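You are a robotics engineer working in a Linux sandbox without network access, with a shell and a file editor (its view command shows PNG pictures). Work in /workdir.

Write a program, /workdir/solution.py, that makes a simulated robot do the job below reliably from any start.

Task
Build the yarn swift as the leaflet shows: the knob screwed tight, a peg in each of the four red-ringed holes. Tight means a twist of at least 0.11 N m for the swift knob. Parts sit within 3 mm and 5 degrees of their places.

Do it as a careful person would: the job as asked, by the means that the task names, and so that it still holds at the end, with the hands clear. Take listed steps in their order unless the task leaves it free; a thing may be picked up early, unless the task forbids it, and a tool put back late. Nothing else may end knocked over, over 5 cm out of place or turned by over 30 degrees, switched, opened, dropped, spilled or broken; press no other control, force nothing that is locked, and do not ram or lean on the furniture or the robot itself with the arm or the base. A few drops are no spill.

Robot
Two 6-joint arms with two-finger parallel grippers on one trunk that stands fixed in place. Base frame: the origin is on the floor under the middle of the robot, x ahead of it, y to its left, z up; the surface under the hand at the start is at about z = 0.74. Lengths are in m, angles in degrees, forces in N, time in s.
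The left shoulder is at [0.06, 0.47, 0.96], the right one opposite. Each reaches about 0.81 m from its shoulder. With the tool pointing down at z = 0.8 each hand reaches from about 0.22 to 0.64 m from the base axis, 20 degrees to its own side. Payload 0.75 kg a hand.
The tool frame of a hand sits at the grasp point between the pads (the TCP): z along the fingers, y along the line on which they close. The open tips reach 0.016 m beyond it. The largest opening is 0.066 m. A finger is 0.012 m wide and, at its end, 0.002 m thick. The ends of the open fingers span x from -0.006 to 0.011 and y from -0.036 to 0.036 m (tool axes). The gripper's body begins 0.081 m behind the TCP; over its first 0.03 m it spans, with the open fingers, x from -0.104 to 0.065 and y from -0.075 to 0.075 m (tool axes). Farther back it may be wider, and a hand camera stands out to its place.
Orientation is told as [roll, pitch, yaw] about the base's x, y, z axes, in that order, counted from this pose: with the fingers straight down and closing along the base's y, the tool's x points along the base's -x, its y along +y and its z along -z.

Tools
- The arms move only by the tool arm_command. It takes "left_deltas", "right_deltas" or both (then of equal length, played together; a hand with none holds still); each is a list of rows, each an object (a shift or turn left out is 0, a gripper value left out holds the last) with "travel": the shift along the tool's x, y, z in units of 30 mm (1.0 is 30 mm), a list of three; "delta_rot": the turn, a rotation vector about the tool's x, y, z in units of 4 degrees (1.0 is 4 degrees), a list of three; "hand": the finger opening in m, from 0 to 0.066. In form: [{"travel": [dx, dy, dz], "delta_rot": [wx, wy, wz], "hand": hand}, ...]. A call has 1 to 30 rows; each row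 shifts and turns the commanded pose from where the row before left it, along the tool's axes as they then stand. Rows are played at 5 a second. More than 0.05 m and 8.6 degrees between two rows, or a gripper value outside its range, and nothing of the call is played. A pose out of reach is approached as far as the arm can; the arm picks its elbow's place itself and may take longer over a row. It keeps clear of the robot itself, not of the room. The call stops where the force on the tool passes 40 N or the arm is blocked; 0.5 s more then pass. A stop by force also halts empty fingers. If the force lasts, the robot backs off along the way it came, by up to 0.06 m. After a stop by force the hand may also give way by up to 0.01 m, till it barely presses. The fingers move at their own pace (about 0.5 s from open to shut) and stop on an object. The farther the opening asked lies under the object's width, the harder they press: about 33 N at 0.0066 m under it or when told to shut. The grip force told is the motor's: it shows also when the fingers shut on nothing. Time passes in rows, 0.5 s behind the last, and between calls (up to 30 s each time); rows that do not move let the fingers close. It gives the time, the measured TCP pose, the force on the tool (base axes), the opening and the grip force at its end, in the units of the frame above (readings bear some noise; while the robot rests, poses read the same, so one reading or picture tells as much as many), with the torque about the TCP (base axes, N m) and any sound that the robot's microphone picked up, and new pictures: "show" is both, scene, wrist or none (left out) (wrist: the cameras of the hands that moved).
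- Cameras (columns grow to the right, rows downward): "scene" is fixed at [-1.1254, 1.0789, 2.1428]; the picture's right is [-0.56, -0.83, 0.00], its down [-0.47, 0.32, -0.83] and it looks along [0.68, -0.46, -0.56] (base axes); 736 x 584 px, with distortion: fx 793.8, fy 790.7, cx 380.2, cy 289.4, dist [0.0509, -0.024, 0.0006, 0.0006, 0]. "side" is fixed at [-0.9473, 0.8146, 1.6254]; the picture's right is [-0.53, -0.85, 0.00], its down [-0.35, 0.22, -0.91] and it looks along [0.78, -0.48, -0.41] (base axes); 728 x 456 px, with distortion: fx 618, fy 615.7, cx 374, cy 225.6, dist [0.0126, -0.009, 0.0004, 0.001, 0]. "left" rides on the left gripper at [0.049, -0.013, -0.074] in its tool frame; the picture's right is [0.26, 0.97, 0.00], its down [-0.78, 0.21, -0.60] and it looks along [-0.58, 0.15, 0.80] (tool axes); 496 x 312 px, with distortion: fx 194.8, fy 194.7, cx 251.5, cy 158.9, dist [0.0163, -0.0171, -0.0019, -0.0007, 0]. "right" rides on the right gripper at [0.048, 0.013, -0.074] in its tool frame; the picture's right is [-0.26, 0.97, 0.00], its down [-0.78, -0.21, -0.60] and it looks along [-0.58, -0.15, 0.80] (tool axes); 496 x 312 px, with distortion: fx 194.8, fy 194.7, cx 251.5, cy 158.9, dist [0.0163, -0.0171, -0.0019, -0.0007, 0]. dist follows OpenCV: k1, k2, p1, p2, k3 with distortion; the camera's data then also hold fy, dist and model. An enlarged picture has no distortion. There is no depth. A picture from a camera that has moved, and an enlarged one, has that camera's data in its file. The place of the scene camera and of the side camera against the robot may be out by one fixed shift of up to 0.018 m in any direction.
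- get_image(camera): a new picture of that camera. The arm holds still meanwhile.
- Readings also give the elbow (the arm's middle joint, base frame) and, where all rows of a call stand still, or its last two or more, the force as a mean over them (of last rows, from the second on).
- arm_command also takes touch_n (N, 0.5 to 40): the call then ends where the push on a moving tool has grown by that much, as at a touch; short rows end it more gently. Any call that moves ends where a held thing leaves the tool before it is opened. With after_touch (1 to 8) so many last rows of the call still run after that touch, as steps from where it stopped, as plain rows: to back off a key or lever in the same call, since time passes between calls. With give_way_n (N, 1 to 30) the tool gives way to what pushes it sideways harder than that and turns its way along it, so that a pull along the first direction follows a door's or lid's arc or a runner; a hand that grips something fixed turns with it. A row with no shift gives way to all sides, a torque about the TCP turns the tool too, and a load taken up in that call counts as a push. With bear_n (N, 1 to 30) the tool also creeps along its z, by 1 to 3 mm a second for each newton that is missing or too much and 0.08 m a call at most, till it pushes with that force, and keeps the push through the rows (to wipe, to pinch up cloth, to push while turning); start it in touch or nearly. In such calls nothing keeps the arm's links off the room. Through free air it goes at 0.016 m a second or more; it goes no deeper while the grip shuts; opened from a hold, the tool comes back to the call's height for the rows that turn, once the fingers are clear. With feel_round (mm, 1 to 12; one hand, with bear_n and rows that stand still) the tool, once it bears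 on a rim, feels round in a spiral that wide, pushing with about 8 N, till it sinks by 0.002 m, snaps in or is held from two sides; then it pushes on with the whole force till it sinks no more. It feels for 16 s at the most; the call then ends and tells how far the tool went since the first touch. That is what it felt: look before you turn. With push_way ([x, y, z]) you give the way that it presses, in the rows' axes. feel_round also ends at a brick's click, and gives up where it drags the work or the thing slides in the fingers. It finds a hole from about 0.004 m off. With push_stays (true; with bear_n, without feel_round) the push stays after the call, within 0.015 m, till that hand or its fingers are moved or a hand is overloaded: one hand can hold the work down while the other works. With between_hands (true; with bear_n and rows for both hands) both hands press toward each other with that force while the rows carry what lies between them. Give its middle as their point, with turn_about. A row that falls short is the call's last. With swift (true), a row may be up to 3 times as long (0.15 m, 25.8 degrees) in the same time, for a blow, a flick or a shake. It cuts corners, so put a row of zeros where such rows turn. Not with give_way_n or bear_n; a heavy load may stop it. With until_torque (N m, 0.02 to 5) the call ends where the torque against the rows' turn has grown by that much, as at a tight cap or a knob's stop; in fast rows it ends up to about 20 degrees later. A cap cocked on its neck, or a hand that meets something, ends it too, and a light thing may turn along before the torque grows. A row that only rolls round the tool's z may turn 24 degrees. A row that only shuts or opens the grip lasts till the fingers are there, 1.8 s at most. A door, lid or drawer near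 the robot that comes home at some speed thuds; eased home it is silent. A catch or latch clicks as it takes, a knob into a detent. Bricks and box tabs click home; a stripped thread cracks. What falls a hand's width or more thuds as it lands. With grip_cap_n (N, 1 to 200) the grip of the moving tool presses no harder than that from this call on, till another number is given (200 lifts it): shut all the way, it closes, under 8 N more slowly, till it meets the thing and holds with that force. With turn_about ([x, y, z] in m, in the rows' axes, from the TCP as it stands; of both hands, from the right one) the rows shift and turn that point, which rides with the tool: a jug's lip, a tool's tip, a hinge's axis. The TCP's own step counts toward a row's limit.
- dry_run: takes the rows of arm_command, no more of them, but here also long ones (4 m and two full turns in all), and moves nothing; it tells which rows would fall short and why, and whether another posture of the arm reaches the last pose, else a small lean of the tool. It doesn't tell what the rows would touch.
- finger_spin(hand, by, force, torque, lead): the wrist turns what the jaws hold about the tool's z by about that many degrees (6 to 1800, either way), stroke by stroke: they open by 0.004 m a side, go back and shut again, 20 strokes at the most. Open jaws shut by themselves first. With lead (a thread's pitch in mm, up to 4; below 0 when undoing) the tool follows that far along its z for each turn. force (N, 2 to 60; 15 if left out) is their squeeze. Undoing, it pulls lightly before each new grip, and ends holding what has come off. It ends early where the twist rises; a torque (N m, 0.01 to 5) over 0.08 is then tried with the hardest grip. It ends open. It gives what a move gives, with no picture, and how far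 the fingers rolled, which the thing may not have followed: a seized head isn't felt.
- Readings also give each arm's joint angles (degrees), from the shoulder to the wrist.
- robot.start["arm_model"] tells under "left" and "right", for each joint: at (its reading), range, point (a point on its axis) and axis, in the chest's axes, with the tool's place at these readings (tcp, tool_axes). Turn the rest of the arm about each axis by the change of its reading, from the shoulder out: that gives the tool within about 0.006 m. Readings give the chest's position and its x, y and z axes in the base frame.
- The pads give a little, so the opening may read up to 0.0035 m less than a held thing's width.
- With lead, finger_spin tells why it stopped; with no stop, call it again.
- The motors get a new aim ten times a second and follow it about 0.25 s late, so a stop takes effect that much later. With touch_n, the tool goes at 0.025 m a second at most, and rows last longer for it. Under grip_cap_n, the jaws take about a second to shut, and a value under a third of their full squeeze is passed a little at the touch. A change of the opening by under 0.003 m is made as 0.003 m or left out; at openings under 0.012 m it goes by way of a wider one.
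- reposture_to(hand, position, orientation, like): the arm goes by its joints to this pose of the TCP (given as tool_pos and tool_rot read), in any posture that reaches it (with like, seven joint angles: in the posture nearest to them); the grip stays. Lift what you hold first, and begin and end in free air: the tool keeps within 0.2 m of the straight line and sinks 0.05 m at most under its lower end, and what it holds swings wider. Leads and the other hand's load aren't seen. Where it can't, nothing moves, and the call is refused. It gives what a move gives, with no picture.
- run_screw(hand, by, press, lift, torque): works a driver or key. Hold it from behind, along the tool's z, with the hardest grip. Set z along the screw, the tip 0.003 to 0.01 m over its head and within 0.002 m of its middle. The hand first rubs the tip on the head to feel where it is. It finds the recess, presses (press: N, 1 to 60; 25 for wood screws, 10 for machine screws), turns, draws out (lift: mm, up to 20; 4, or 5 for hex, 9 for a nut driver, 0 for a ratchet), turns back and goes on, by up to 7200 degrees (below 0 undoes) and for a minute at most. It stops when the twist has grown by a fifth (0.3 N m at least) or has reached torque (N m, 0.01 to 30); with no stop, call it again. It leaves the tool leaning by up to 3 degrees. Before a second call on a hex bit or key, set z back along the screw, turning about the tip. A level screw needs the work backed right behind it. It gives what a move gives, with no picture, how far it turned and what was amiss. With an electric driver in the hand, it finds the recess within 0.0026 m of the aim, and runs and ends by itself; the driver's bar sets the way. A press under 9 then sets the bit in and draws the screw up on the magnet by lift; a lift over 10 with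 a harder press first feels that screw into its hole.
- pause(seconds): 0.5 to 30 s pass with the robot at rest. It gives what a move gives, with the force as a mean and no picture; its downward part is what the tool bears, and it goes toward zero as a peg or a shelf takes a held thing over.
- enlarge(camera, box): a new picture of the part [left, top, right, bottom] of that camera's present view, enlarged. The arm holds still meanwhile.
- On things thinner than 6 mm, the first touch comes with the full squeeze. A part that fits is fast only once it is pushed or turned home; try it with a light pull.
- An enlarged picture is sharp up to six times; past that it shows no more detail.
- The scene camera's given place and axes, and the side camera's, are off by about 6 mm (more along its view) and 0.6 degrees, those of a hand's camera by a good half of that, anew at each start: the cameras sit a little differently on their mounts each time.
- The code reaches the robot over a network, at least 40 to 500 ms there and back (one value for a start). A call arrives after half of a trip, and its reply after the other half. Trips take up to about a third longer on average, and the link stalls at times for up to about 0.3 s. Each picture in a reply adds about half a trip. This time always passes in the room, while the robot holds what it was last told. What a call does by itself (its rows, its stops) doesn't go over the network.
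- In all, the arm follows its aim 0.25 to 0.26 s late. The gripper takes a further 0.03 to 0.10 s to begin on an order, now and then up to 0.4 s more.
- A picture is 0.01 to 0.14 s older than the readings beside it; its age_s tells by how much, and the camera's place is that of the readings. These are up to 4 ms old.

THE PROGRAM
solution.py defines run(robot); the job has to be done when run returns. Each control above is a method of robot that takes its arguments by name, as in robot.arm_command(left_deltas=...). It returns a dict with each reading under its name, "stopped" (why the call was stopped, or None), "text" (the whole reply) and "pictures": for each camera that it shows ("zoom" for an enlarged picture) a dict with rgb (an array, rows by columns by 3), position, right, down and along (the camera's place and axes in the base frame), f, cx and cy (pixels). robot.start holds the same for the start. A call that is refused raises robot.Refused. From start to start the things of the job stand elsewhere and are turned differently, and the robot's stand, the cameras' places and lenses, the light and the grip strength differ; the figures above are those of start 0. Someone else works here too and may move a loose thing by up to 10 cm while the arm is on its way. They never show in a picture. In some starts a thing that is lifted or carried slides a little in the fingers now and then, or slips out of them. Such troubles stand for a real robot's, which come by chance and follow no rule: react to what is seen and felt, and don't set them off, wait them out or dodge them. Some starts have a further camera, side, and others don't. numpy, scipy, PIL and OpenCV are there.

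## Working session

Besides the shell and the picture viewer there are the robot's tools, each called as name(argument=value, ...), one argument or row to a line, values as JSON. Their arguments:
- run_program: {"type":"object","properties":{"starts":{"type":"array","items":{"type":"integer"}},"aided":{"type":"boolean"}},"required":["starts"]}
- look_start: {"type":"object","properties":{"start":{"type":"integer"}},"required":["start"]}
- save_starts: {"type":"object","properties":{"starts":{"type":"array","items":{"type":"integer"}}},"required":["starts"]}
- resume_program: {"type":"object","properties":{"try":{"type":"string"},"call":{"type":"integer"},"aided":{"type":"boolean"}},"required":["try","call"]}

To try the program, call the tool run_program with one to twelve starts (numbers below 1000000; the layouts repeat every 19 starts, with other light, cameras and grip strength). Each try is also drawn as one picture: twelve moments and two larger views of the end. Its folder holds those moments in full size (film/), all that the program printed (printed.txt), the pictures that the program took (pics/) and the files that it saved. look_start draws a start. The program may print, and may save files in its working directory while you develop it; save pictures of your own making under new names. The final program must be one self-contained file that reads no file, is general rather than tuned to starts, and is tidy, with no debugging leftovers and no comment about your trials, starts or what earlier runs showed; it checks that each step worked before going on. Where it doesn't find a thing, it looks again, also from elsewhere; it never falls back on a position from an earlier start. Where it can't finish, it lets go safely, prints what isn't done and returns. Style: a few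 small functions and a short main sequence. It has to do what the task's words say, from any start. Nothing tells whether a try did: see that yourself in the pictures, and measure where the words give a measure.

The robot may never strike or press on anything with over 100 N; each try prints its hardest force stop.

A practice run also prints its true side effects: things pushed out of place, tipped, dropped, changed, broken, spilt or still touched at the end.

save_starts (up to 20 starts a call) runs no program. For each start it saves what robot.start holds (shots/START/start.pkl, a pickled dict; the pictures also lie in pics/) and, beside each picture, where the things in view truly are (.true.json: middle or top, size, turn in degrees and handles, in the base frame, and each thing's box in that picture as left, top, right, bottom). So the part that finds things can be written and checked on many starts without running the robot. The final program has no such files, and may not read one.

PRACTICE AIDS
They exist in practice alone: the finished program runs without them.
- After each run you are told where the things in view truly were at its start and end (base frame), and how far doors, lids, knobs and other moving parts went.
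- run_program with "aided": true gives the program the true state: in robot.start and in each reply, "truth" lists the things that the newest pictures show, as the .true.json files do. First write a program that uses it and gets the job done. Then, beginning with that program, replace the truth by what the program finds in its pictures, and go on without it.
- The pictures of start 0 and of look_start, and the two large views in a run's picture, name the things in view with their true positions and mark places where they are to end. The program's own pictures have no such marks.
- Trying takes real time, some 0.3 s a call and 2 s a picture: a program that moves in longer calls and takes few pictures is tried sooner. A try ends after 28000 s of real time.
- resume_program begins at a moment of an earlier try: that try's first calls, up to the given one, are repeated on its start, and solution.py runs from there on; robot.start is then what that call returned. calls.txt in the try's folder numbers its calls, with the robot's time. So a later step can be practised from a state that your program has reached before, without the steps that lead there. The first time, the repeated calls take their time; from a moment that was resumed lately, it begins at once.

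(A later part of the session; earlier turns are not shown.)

run_program(
  starts=[1,2,9,5,0,3,14,7,15,16,17,18],
)

```text
start 1: the program ran to its end; ended at 680 s after 402 calls; force stops 0; side effects: none; picture: runs/027_start1/film.png
truly, at the start (base frame, m): swift foot middle [0.507, 0.117, 0.775], turned -79.0 degrees; bearing collar middle [0.531, -0.304, 0.756], turned -66.0 degrees; pale swift arm middle [0.551, 0.409, 0.754], turned 6.0 degrees; dark swift arm middle [0.545, 0.475, 0.754], turned 6.0 degrees; yarn peg middle [0.392, -0.366, 0.803], turned -86.0 degrees; yarn peg middle [0.452, -0.361, 0.803], turned -86.0 degrees; yarn peg middle [0.511, -0.357, 0.803], turned -86.0 degrees; yarn peg middle [0.571, -0.353, 0.803], turned -86.0 degrees; swift knob middle [0.529, -0.174, 0.751], turned 52.0 degrees; peg tray middle [0.479, -0.324, 0.752], turned -86.0 degrees
truly, at the end (base frame, m): swift foot middle [0.422, -0.036, 0.775], turned -35.0 degrees; bearing collar middle [0.422, -0.036, 0.772], turned 52.0 degrees; pale swift arm middle [0.422, -0.036, 0.79], turned -13.0 degrees; dark swift arm middle [0.422, -0.036, 0.79], turned -102.0 degrees; yarn peg middle [0.392, -0.366, 0.803], turned -86.0 degrees; yarn peg middle [0.452, -0.361, 0.803], turned -86.0 degrees; yarn peg middle [0.511, -0.357, 0.803], turned -86.0 degrees; yarn peg middle [0.571, -0.353, 0.803], turned -86.0 degrees; swift knob middle [0.529, -0.174, 0.751], turned 52.0 degrees; long tray middle [0.548, 0.442, 0.745], turned -84.0 degrees; peg tray middle [0.479, -0.324, 0.752], turned -86.0 degrees; yellow napkin middle [0.595, 0.738, 0.754], its own corners [[0.655, 0.829, 0.752], [0.606, 0.774, 0.741], [0.524, 0.628, 0.742], [0.568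, 0.803, 0.741]], 29% lying open
Trouble: rolled on purpose.
Not done: joint, knob, peg 1, peg 2, peg 3, peg 4

start 2: the program ran to its end; ended at 974 s after 501 calls; force stops 0; side effects: none; picture: runs/027_start2/film.png
truly, at the start (base frame, m): swift foot middle [0.507, 0.005, 0.775], turned -70.0 degrees; bearing collar middle [0.513, -0.29, 0.75], turned 127.0 degrees; pale swift arm middle [0.589, 0.271, 0.754], turned -5.0 degrees; dark swift arm middle [0.595, 0.336, 0.754], turned -5.0 degrees; yarn peg middle [0.437, -0.479, 0.803], turned -82.0 degrees; yarn peg middle [0.496, -0.47, 0.803], turned -82.0 degrees; yarn peg middle [0.556, -0.461, 0.803], turned -82.0 degrees; yarn peg middle [0.615, -0.453, 0.803], turned -82.0 degrees; swift knob middle [0.446, -0.288, 0.751], turned -78.0 degrees; peg tray middle [0.521, -0.431, 0.752], turned -82.0 degrees; long tray middle [0.592, 0.303, 0.745], turned -95.0 degrees
truly, at the end (base frame, m): swift foot middle [0.424, -0.03, 0.775], turned -38.0 degrees; bearing collar middle [0.424, -0.029, 0.772], turned 157.0 degrees; pale swift arm middle [0.424, -0.03, 0.79], turned -11.0 degrees; dark swift arm middle [0.424, -0.03, 0.79], turned -102.0 degrees; yarn peg middle [0.437, -0.479, 0.803], turned -82.0 degrees; yarn peg middle [0.496, -0.47, 0.803], turned -82.0 degrees; yarn peg middle [0.556, -0.461, 0.803], turned -82.0 degrees; yarn peg middle [0.615, -0.453, 0.803], turned -82.0 degrees; swift knob middle [0.446, -0.288, 0.751], turned -78.0 degrees; pink napkin middle [0.455, 0.681, 0.76], its own corners [[0.452, 0.669, 0.74], [0.441, 0.627, 0.741], [0.515, 0.624, 0.741], [0.478, 0.756, 0.741]], 20% lying open; peg tray middle [0.521, -0.431, 0.752], turned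 -82.0 degrees; yellow napkin middle [0.645, 0.638, 0.754], its own corners [[0.705, 0.728, 0.752], [0.656, 0.674, 0.741], [0.574, 0.528, 0.742], [0.618, 0.703, 0.741]], 29% lying open
Trouble: the collar is not where it was.
Trouble: rolled on purpose.
Trouble: the left arm stopped in row 8 (left hand): the held thing left the tool; the commanded pose is now the measured one.
Not done: joint, knob, peg 1, peg 2, peg 3, peg 4

start 9: the program ran to its end; ended at 783 s after 433 calls; force stops 0; side effects: none; picture: runs/027_start9/film.png
truly, at the start (base frame, m): swift foot middle [0.532, -0.033, 0.775], turned -83.0 degrees; bearing collar middle [0.476, -0.287, 0.75], turned 37.0 degrees; pale swift arm middle [0.582, 0.282, 0.754], turned 10.0 degrees; dark swift arm middle [0.57, 0.347, 0.754], turned 10.0 degrees; yarn peg middle [0.414, -0.436, 0.803], turned -88.0 degrees; yarn peg middle [0.474, -0.434, 0.803], turned -88.0 degrees; yarn peg middle [0.534, -0.432, 0.803], turned -88.0 degrees; yarn peg middle [0.594, -0.43, 0.803], turned -88.0 degrees; swift knob middle [0.572, -0.262, 0.751], turned 175.0 degrees; peg tray middle [0.503, -0.398, 0.752], turned -88.0 degrees; long tray middle [0.576, 0.315, 0.745], turned -80.0 degrees
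truly, at the end (base frame, m): swift foot middle [0.43, -0.028, 0.775], turned -122.0 degrees; bearing collar middle [0.43, -0.028, 0.772], turned 4.0 degrees; pale swift arm middle [0.43, -0.028, 0.79], turned -11.0 degrees; dark swift arm middle [0.43, -0.028, 0.79], turned -101.0 degrees; yarn peg middle [0.414, -0.436, 0.803], turned -88.0 degrees; yarn peg middle [0.474, -0.434, 0.803], turned -88.0 degrees; yarn peg middle [0.534, -0.432, 0.803], turned -88.0 degrees; yarn peg middle [0.594, -0.43, 0.803], turned -88.0 degrees; swift knob middle [0.572, -0.262, 0.751], turned 175.0 degrees; pink napkin middle [0.455, 0.681, 0.76], its own corners [[0.452, 0.669, 0.74], [0.441, 0.627, 0.741], [0.515, 0.624, 0.741], [0.478, 0.756, 0.741]], 20% lying open; peg tray middle [0.503, -0.398, 0.752], turned -88.0 degrees; yellow napkin middle [0.645, 0.638, 0.754], its own corners [[0.705, 0.728, 0.752], [0.656, 0.674, 0.741], [0.574, 0.528, 0.742], [0.618, 0.703, 0.741]], 29% lying open
Trouble: the left arm stopped in row 6 (left hand): the held thing left the tool; the commanded pose is now the measured one.
Trouble: rolled on purpose.
Not done: joint, knob, peg 1, peg 2, peg 3, peg 4

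start 5: the program ran to its end; ended at 1029 s after 576 calls; force stops 0; side effects: none; picture: runs/027_start5/film.png
truly, at the start (base frame, m): swift foot middle [0.555, 0.07, 0.775], turned 28.0 degrees; bearing collar middle [0.571, -0.178, 0.75], turned 149.0 degrees; pale swift arm middle [0.598, 0.345, 0.754], turned 0.0 degrees; dark swift arm middle [0.598, 0.411, 0.754], turned 0.0 degrees; yarn peg middle [0.421, -0.393, 0.803], turned -82.0 degrees; yarn peg middle [0.48, -0.385, 0.803], turned -82.0 degrees; yarn peg middle [0.54, -0.377, 0.803], turned -82.0 degrees; yarn peg middle [0.599, -0.369, 0.803], turned -82.0 degrees; swift knob middle [0.479, -0.176, 0.751], turned 71.0 degrees; peg tray middle [0.505, -0.346, 0.752], turned -82.0 degrees
truly, at the end (base frame, m): swift foot middle [0.42, -0.039, 0.775], turned 57.0 degrees; bearing collar middle [0.42, -0.04, 0.772], turned 170.0 degrees; pale swift arm middle [0.42, -0.039, 0.79], turned -6.0 degrees; dark swift arm middle [0.42, -0.039, 0.79], turned -96.0 degrees; yarn peg middle [0.421, -0.393, 0.803], turned -82.0 degrees; yarn peg middle [0.48, -0.385, 0.803], turned -82.0 degrees; yarn peg middle [0.54, -0.377, 0.803], turned -82.0 degrees; yarn peg middle [0.599, -0.369, 0.803], turned -82.0 degrees; swift knob middle [0.479, -0.176, 0.751], turned 71.0 degrees; peg tray middle [0.505, -0.346, 0.752], turned -82.0 degrees; long tray middle [0.598, 0.378, 0.745], turned -90.0 degrees
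Trouble: rolled on purpose.
Trouble: the left arm stopped in row 6 (left hand): the held thing left the tool; the commanded pose is now the measured one.
Trouble: the dark arm does not sit right in the hand.
Not done: joint, knob, peg 1, peg 2, peg 3, peg 4

start 0: the program ran to its end; ended at 666 s after 372 calls; force stops 0; side effects: none; picture: runs/027_start0/film.png
truly, at the start (base frame, m): swift foot middle [0.417, 0.089, 0.775], turned -92.0 degrees; bearing collar middle [0.508, -0.151, 0.75], turned -64.0 degrees; pale swift arm middle [0.531, 0.39, 0.754], turned 10.0 degrees; dark swift arm middle [0.52, 0.455, 0.754], turned 10.0 degrees; yarn peg middle [0.381, -0.359, 0.803], turned -86.0 degrees; yarn peg middle [0.441, -0.355, 0.803], turned -86.0 degrees; yarn peg middle [0.501, -0.351, 0.803], turned -86.0 degrees; yarn peg middle [0.561, -0.347, 0.803], turned -86.0 degrees; swift knob middle [0.408, -0.162, 0.751], turned 153.0 degrees; peg tray middle [0.469, -0.318, 0.752], turned -86.0 degrees
truly, at the end (base frame, m): swift foot middle [0.422, -0.033, 0.775], turned -125.0 degrees; bearing collar middle [0.422, -0.033, 0.772], turned -56.0 degrees; pale swift arm middle [0.422, -0.033, 0.79], turned -11.0 degrees; dark swift arm middle [0.422, -0.033, 0.79], turned -101.0 degrees; yarn peg middle [0.381, -0.359, 0.803], turned -86.0 degrees; yarn peg middle [0.441, -0.355, 0.803], turned -86.0 degrees; yarn peg middle [0.501, -0.351, 0.803], turned -86.0 degrees; yarn peg middle [0.561, -0.347, 0.803], turned -86.0 degrees; swift knob middle [0.408, -0.162, 0.751], turned 153.0 degrees; pink napkin middle [0.405, 0.781, 0.76], its own corners [[0.402, 0.769, 0.74], [0.391, 0.727, 0.741], [0.465, 0.724, 0.741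], [0.428, 0.856, 0.741]], 20% lying open; long tray middle [0.525, 0.423, 0.745], turned -80.0 degrees; peg tray middle [0.469, -0.318, 0.752], turned -86.0 degrees; yellow napkin middle [0.595, 0.738, 0.754], its own corners [[0.655, 0.829, 0.752], [0.606, 0.774, 0.741], [0.524, 0.628, 0.742], [0.568, 0.803, 0.741]], 29% lying open
Trouble: dropped.
Not done: joint, knob, peg 1, peg 2, peg 3, peg 4

start 3: the program ran to its end; ended at 629 s after 387 calls; force stops 0; side effects: none; picture: runs/027_start3/film.png
truly, at the start (base frame, m): swift foot middle [0.477, 0.052, 0.775], turned 68.0 degrees; bearing collar middle [0.489, -0.165, 0.75], turned 176.0 degrees; pale swift arm middle [0.533, 0.367, 0.754], turned 1.0 degrees; dark swift arm middle [0.532, 0.433, 0.754], turned 1.0 degrees; yarn peg middle [0.366, -0.358, 0.803], turned -85.0 degrees; yarn peg middle [0.426, -0.353, 0.803], turned -85.0 degrees; yarn peg middle [0.486, -0.348, 0.803], turned -85.0 degrees; yarn peg middle [0.546, -0.343, 0.803], turned -85.0 degrees; swift knob middle [0.463, -0.288, 0.757], turned -100.0 degrees; peg tray middle [0.453, -0.316, 0.752], turned -85.0 degrees
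truly, at the end (base frame, m): swift foot middle [0.424, -0.034, 0.775], turned 55.0 degrees; bearing collar middle [0.424, -0.033, 0.772], turned -167.0 degrees; pale swift arm middle [0.425, -0.033, 0.79], turned -13.0 degrees; dark swift arm middle [0.425, -0.034, 0.79], turned -103.0 degrees; yarn peg middle [0.366, -0.358, 0.803], turned -85.0 degrees; yarn peg middle [0.426, -0.353, 0.803], turned -85.0 degrees; yarn peg middle [0.486, -0.348, 0.803], turned -85.0 degrees; yarn peg middle [0.546, -0.343, 0.803], turned -85.0 degrees; swift knob middle [0.463, -0.288, 0.757], turned -100.0 degrees; peg tray middle [0.453, -0.316, 0.752], turned -85.0 degrees; long tray middle [0.533, 0.4, 0.745], turned -89.0 degrees; yellow napkin middle [0.594, 0.738, 0.754], its own corners [[0.655, 0.829, 0.752], [0.606, 0.774, 0.741], [0.524, 0.629, 0.742], [0.568, 0.803, 0.741]], 29% lying open
Trouble: dropped.
Not done: joint, knob, peg 1, peg 2, peg 3, peg 4

start 14: the program ran to its end; ended at 802 s after 442 calls; force stops 0; side effects: none; picture: runs/027_start14/film.png
truly, at the start (base frame, m): swift foot middle [0.501, 0.08, 0.775], turned 167.0 degrees; bearing collar middle [0.451, -0.319, 0.756], turned 63.0 degrees; pale swift arm middle [0.57, 0.406, 0.754], turned -12.0 degrees; dark swift arm middle [0.583, 0.47, 0.754], turned -12.0 degrees; yarn peg middle [0.436, -0.396, 0.803], turned -86.0 degrees; yarn peg middle [0.496, -0.392, 0.803], turned -86.0 degrees; yarn peg middle [0.556, -0.388, 0.803], turned -86.0 degrees; yarn peg middle [0.615, -0.384, 0.803], turned -86.0 degrees; swift knob middle [0.515, -0.333, 0.757], turned -149.0 degrees; peg tray middle [0.523, -0.355, 0.752], turned -86.0 degrees
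truly, at the end (base frame, m): swift foot middle [0.429, -0.034, 0.775], turned 149.0 degrees; bearing collar middle [0.429, -0.033, 0.772], turned 173.0 degrees; pale swift arm middle [0.429, -0.033, 0.79], turned -13.0 degrees; dark swift arm middle [0.429, -0.033, 0.79], turned -103.0 degrees; yarn peg middle [0.436, -0.396, 0.803], turned -86.0 degrees; yarn peg middle [0.496, -0.392, 0.803], turned -86.0 degrees; yarn peg middle [0.556, -0.388, 0.803], turned -86.0 degrees; yarn peg middle [0.615, -0.384, 0.803], turned -86.0 degrees; swift knob middle [0.515, -0.333, 0.757], turned -149.0 degrees; pink napkin middle [0.455, 0.781, 0.76], its own corners [[0.452, 0.769, 0.74], [0.441, 0.727, 0.741], [0.515, 0.724, 0.741], [0.478, 0.856, 0.741]], 20% lying open; peg tray middle [0.523, -0.355, 0.752], turned -86.0 degrees; long tray middle [0.577, 0.438, 0.745], turned -102.0 degrees
Trouble: dropped.
Not done: joint, knob, peg 1, peg 2, peg 3, peg 4

start 7: the program ran to its end; ended at 755 s after 386 calls; force stops 0; side effects: none; picture: runs/027_start7/film.png
truly, at the start (base frame, m): swift foot middle [0.349, 0.111, 0.775], turned -53.0 degrees; bearing collar middle [0.394, -0.277, 0.756], turned -44.0 degrees; pale swift arm middle [0.429, 0.39, 0.754], turned 3.0 degrees; dark swift arm middle [0.425, 0.456, 0.754], turned 3.0 degrees; yarn peg middle [0.289, -0.381, 0.803], turned -84.0 degrees; yarn peg middle [0.349, -0.374, 0.803], turned -84.0 degrees; yarn peg middle [0.409, -0.368, 0.803], turned -84.0 degrees; yarn peg middle [0.468, -0.361, 0.803], turned -84.0 degrees; swift knob middle [0.321, -0.16, 0.751], turned 101.0 degrees; peg tray middle [0.375, -0.336, 0.752], turned -84.0 degrees; long tray middle [0.427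, 0.423, 0.745], turned -87.0 degrees; leaflet middle [0.756, 0.102, 0.873], turned -86.0 degrees
truly, at the end (base frame, m): swift foot middle [0.415, -0.028, 0.775], turned -34.0 degrees; bearing collar middle [0.415, -0.028, 0.772], turned -60.0 degrees; pale swift arm middle [0.415, -0.028, 0.79], turned -13.0 degrees; dark swift arm middle [0.415, -0.028, 0.79], turned -103.0 degrees; yarn peg middle [0.289, -0.381, 0.803], turned -84.0 degrees; yarn peg middle [0.349, -0.374, 0.803], turned -84.0 degrees; yarn peg middle [0.409, -0.368, 0.803], turned -84.0 degrees; yarn peg middle [0.468, -0.361, 0.803], turned -84.0 degrees; swift knob middle [0.321, -0.16, 0.751], turned 101.0 degrees; long tray middle [0.428, 0.421, 0.745], turned -87.0 degrees; peg tray middle [0.375, -0.336, 0.752], turned -84.0 degrees; yellow napkin middle [0.495, 0.738, 0.754], its own corners [[0.555, 0.829, 0.752], [0.506, 0.774, 0.741], [0.424, 0.628, 0.742], [0.468, 0.803, 0.741]], 29% lying open
Trouble: dropped.
Not done: joint, knob, peg 1, peg 2, peg 3, peg 4

start 15: the program ran to its end; ended at 632 s after 384 calls; force stops 0; side effects: none; picture: runs/027_start15/film.png
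truly, at the start (base frame, m): swift foot middle [0.521, 0.031, 0.775], turned 170.0 degrees; bearing collar middle [0.394, -0.243, 0.75], turned 74.0 degrees; pale swift arm middle [0.521, 0.35, 0.754], turned -3.0 degrees; dark swift arm middle [0.524, 0.416, 0.754], turned -3.0 degrees; yarn peg middle [0.372, -0.432, 0.803], turned -90.0 degrees; yarn peg middle [0.432, -0.431, 0.803], turned -90.0 degrees; yarn peg middle [0.492, -0.431, 0.803], turned -90.0 degrees; yarn peg middle [0.552, -0.431, 0.803], turned -90.0 degrees; swift knob middle [0.452, -0.251, 0.751], turned 66.0 degrees; peg tray middle [0.461, -0.396, 0.752], turned -90.0 degrees; long tray middle [0.522, 0.383, 0.745], turned -93.0 degrees
truly, at the end (base frame, m): swift foot middle [0.423, -0.02, 0.775], turned 144.0 degrees; bearing collar middle [0.424, -0.02, 0.772], turned 89.0 degrees; pale swift arm middle [0.424, -0.02, 0.79], turned -11.0 degrees; dark swift arm middle [0.424, -0.021, 0.79], turned -101.0 degrees; yarn peg middle [0.372, -0.432, 0.803], turned -90.0 degrees; yarn peg middle [0.432, -0.431, 0.803], turned -90.0 degrees; yarn peg middle [0.492, -0.431, 0.803], turned -90.0 degrees; yarn peg middle [0.552, -0.431, 0.803], turned -90.0 degrees; swift knob middle [0.452, -0.251, 0.751], turned 66.0 degrees; peg tray middle [0.461, -0.396, 0.752], turned -90.0 degrees; long tray middle [0.522, 0.382, 0.745], turned -92.0 degrees; yellow napkin middle [0.595, 0.688, 0.754], its own corners [[0.655, 0.779, 0.752], [0.606, 0.724, 0.741], [0.524, 0.578, 0.742], [0.568, 0.753, 0.741]], 29% lying open
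Trouble: dropped.
Not done: joint, knob, peg 1, peg 2, peg 3, peg 4

start 16: the program ran to its end; ended at 786 s after 389 calls; force stops 0; side effects: none; picture: runs/027_start16/film.png
truly, at the start (base frame, m): swift foot middle [0.49, 0.005, 0.775], turned 92.0 degrees; bearing collar middle [0.481, -0.321, 0.756], turned 113.0 degrees; pale swift arm middle [0.55, 0.309, 0.754], turned 5.0 degrees; dark swift arm middle [0.544, 0.374, 0.754], turned 5.0 degrees; yarn peg middle [0.395, -0.412, 0.803], turned -93.0 degrees; yarn peg middle [0.455, -0.415, 0.803], turned -93.0 degrees; yarn peg middle [0.515, -0.418, 0.803], turned -93.0 degrees; yarn peg middle [0.575, -0.42, 0.803], turned -93.0 degrees; swift knob middle [0.368, -0.222, 0.751], turned -80.0 degrees; peg tray middle [0.486, -0.381, 0.752], turned -93.0 degrees
truly, at the end (base frame, m): swift foot middle [0.425, -0.028, 0.775], turned 56.0 degrees; bearing collar middle [0.425, -0.027, 0.772], turned 76.0 degrees; pale swift arm middle [0.425, -0.027, 0.79], turned -12.0 degrees; dark swift arm middle [0.425, -0.027, 0.79], turned -102.0 degrees; yarn peg middle [0.395, -0.412, 0.803], turned -93.0 degrees; yarn peg middle [0.455, -0.415, 0.803], turned -93.0 degrees; yarn peg middle [0.515, -0.418, 0.803], turned -93.0 degrees; yarn peg middle [0.575, -0.42, 0.803], turned -93.0 degrees; swift knob middle [0.368, -0.222, 0.751], turned -80.0 degrees; pink napkin middle [0.405, 0.731, 0.76], its own corners [[0.402, 0.719, 0.74], [0.391, 0.677, 0.741], [0.465, 0.674, 0.741], [0.428, 0.806, 0.741]], 20% lying open; peg tray middle [0.486, -0.381, 0.752], turned -93.0 degrees; yellow napkin middle [0.595, 0.688, 0.754], its own corners [[0.655, 0.779, 0.752], [0.606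, 0.724, 0.741], [0.524, 0.578, 0.742], [0.568, 0.753, 0.741]], 29% lying open; long tray middle [0.547, 0.342, 0.745], turned -85.0 degrees
Trouble: dropped.
Not done: joint, knob, peg 1, peg 2, peg 3, peg 4

start 17: the program ran to its end; ended at 1507 s after 794 calls; force stops 0; side effects: none; picture: runs/027_start17/film.png
truly, at the start (base frame, m): swift foot middle [0.467, -0.003, 0.775], turned 86.0 degrees; bearing collar middle [0.446, -0.324, 0.756], turned 29.0 degrees; pale swift arm middle [0.497, 0.376, 0.754], turned 10.0 degrees; dark swift arm middle [0.486, 0.441, 0.754], turned 10.0 degrees; yarn peg middle [0.33, -0.389, 0.803], turned -81.0 degrees; yarn peg middle [0.389, -0.379, 0.803], turned -81.0 degrees; yarn peg middle [0.449, -0.369, 0.803], turned -81.0 degrees; yarn peg middle [0.508, -0.359, 0.803], turned -81.0 degrees; swift knob middle [0.303, -0.317, 0.757], turned 26.0 degrees; peg tray middle [0.413, -0.339, 0.752], turned -81.0 degrees
truly, at the end (base frame, m): swift foot middle [0.422, -0.027, 0.775], turned 56.0 degrees; bearing collar middle [0.422, -0.027, 0.772], turned 158.0 degrees; pale swift arm middle [0.422, -0.027, 0.79], turned -15.0 degrees; dark swift arm middle [0.422, -0.026, 0.79], turned -105.0 degrees; yarn peg middle [0.33, -0.389, 0.803], turned -81.0 degrees; yarn peg middle [0.39, -0.379, 0.803], turned -81.0 degrees; yarn peg middle [0.449, -0.369, 0.803], turned -81.0 degrees; yarn peg middle [0.508, -0.359, 0.803], turned -81.0 degrees; swift knob middle [0.303, -0.317, 0.757], turned 26.0 degrees; pink napkin middle [0.355, 0.781, 0.76], its own corners [[0.352, 0.769, 0.74], [0.341, 0.728, 0.741], [0.415, 0.724, 0.741], [0.378, 0.856, 0.741]], 20% lying open; peg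 tray middle [0.413, -0.339, 0.752], turned -81.0 degrees; long tray middle [0.492, 0.408, 0.745], turned -80.0 degrees; yellow napkin middle [0.544, 0.738, 0.754], its own corners [[0.605, 0.829, 0.752], [0.556, 0.774, 0.741], [0.474, 0.629, 0.742], [0.518, 0.803, 0.741]], 29% lying open
Trouble: the left arm stopped in row 10 (left hand): the held thing left the tool; the commanded pose is now the measured one.
Trouble: dropped.
Trouble: the dark arm lay the wrong way up.
Trouble: the dark arm does not sit right in the hand.
Trouble: the dark arm does not sit right in the hand.
Not done: joint, knob, peg 1, peg 2, peg 3, peg 4

start 18: the program ran to its end; ended at 807 s after 372 calls; force stops 0; side effects: none; picture: runs/027_start18/film.png
truly, at the start (base frame, m): swift foot middle [0.41, 0.1, 0.775], turned 33.0 degrees; bearing collar middle [0.408, -0.169, 0.75], turned -8.0 degrees; pale swift arm middle [0.431, 0.375, 0.754], turned 2.0 degrees; dark swift arm middle [0.429, 0.441, 0.754], turned 2.0 degrees; yarn peg middle [0.276, -0.372, 0.803], turned -83.0 degrees; yarn peg middle [0.335, -0.364, 0.803], turned -83.0 degrees; yarn peg middle [0.395, -0.356, 0.803], turned -83.0 degrees; yarn peg middle [0.454, -0.348, 0.803], turned -83.0 degrees; swift knob middle [0.338, -0.283, 0.757], turned 125.0 degrees; peg tray middle [0.36, -0.325, 0.752], turned -83.0 degrees; long tray middle [0.43, 0.408, 0.745], turned -88.0 degrees; leaflet middle [0.748, -0.005, 0.873], turned -85.0 degrees
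truly, at the end (base frame, m): swift foot middle [0.414, -0.031, 0.775], turned 55.0 degrees; bearing collar middle [0.413, -0.031, 0.772], turned 3.0 degrees; pale swift arm middle [0.413, -0.031, 0.79], turned -11.0 degrees; dark swift arm middle [0.409, -0.019, 0.806], turned -98.0 degrees; yarn peg middle [0.276, -0.372, 0.803], turned -83.0 degrees; yarn peg middle [0.335, -0.364, 0.803], turned -83.0 degrees; yarn peg middle [0.395, -0.356, 0.803], turned -83.0 degrees; yarn peg middle [0.454, -0.348, 0.803], turned -83.0 degrees; swift knob middle [0.338, -0.283, 0.757], turned 125.0 degrees; long tray middle [0.43, 0.409, 0.745], turned -88.0 degrees; pink napkin middle [0.305, 0.781, 0.76], its own corners [[0.302, 0.769, 0.74], [0.291, 0.728, 0.741], [0.365, 0.724, 0.741], [0.328, 0.856, 0.741]], 20% lying open; peg tray middle [0.36, -0.325, 0.752], turned -83.0 degrees; yellow napkin middle [0.494, 0.738, 0.754], its own corners [[0.555, 0.829, 0.752], [0.506, 0.774, 0.741], [0.424, 0.629, 0.742], [0.468, 0.803, 0.741]], 29% lying open
Trouble: dropped.
Trouble: the dark arm is not in sight.
Trouble: the dark arm is not in sight.
Trouble: the dark arm is not in sight.
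Trouble: the dark arm is not in sight.
Trouble: the dark arm is not in sight.
Not done: dark arm, joint, knob, peg 1, peg 2, peg 3, peg 4
```

```bash
cd /workdir; cat dev/sum.sh; wc -l dev/core.py dev/main.py; cat dev/x8.py
```

```text
#!/bin/bash
# sum.sh run from to : the log without the per-move lines
awk "/== $2/,/== ${3:-zzz}/" /workdir/runs/$1/log.txt | grep -vE "^(   |foot [0-9]|stroke.*None)" | sed -e 's/tilt \[-\?0\. \+-\?0\.\]//' -e 's/  */ /g' | cut -c1-${W:-140}
  528 dev/core.py
  559 dev/main.py
 1087 total


MODES={(0.3324, 0.1183, 0.989): ('pale arm', 'roll'), (0.3497, 0.0315, 0.9561): ('pale arm', 'roll'), (0.3441, 0.0757, 0.9876): ('dark arm', 'roll'), (0.3427, 0.0818, 0.9887): ('dark arm', 'roll'), (0.282, 0.063, 1.0623): ('pale arm', 0, 0.5), (0.2847, 0.0449, 1.0421): ('pale arm', 0, 0.9), (0.3355, 0.1082, 1.0025): ('pale arm', 1, 0.3), (0.3355, 0.1088, 0.985): ('pale arm', 2, 0.6), (0.3501, 0.0265, 0.9563): ('dark arm', 0, 0.5), (0.2864, 0.0333, 1.0504): ('dark arm', 0, 0.9), (0.3502, 0.0333, 0.9562): ('dark arm', 1, 0.4), (0.3386, 0.0984, 0.9874): ('dark arm', 2, 0.9)}
_run0, _carry, _attempt, _lift, _roll_over = run, carry, Job.attempt, lift, roll_over
S = dict(mode=None, armed=False, done=False, n=0)
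def lift(arm, shape, part, grip):
    if S['mode'] == (shape.name, 'roll') and not S['done']:
        S['done'] = True; roll_over(arm, shape, part); raise Trouble('rolled on purpose')
    _lift(arm, shape, part, grip)
def roll_over(arm, shape, slat):
    log('ROLL', desc(slat)); _roll_over(arm, shape, slat)
def carry(arm, goal):
    S['armed'] = not S['done'] and arm.load.name == S['mode'][0]
    try: _carry(arm, goal)
    finally: S['armed'] = False
_play2 = Arm.play
def play(self, path, hand=None):
    if S['armed']:
        S['n'] += 1
        if S['n'] > S['mode'][1]:
            S['armed'], S['done'], k = False, True, int(len(path) * S['mode'][2])
            path = path[:k + 2]; poses = [self.forward(q)[0] for q in [self.aim, *path]]
            steps = [between(a, b) for a, b in zip(poses, poses[1:])] + [np.zeros(6)] * 4
            rows = [{'travel': (s[:3] / 0.03).tolist(), 'delta_rot': (s[3:] / (4 * DEG)).tolist()} for s in steps]
            rows[min(k, len(rows) - 5)]['hand'] = self.opening() + 0.003; rows[-2]['hand'] = 0.0
            for i in range(0, len(rows), 30): self.call('arm_command', **{self.side + '_deltas': rows[i:i + 30]})
            self.aim = self.inverse(self.reading()); log('DROPPED', desc(self.pose()))
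            raise Trouble('dropped')
    _play2(self, path, hand)
Arm.play = play
def attempt(self, arm, step, *a):
    return _attempt(self, arm, step, *a) and TAG[0] != 'joint'
Job.attempt = attempt
def run(robot):
    S['mode'] = min(MODES.items(), key=lambda kv: np.linalg.norm(np.subtract(kv[0], robot.start['left_tool_pos'])))[1]; log('MODE', S['mode'])
    _run0(robot)
```

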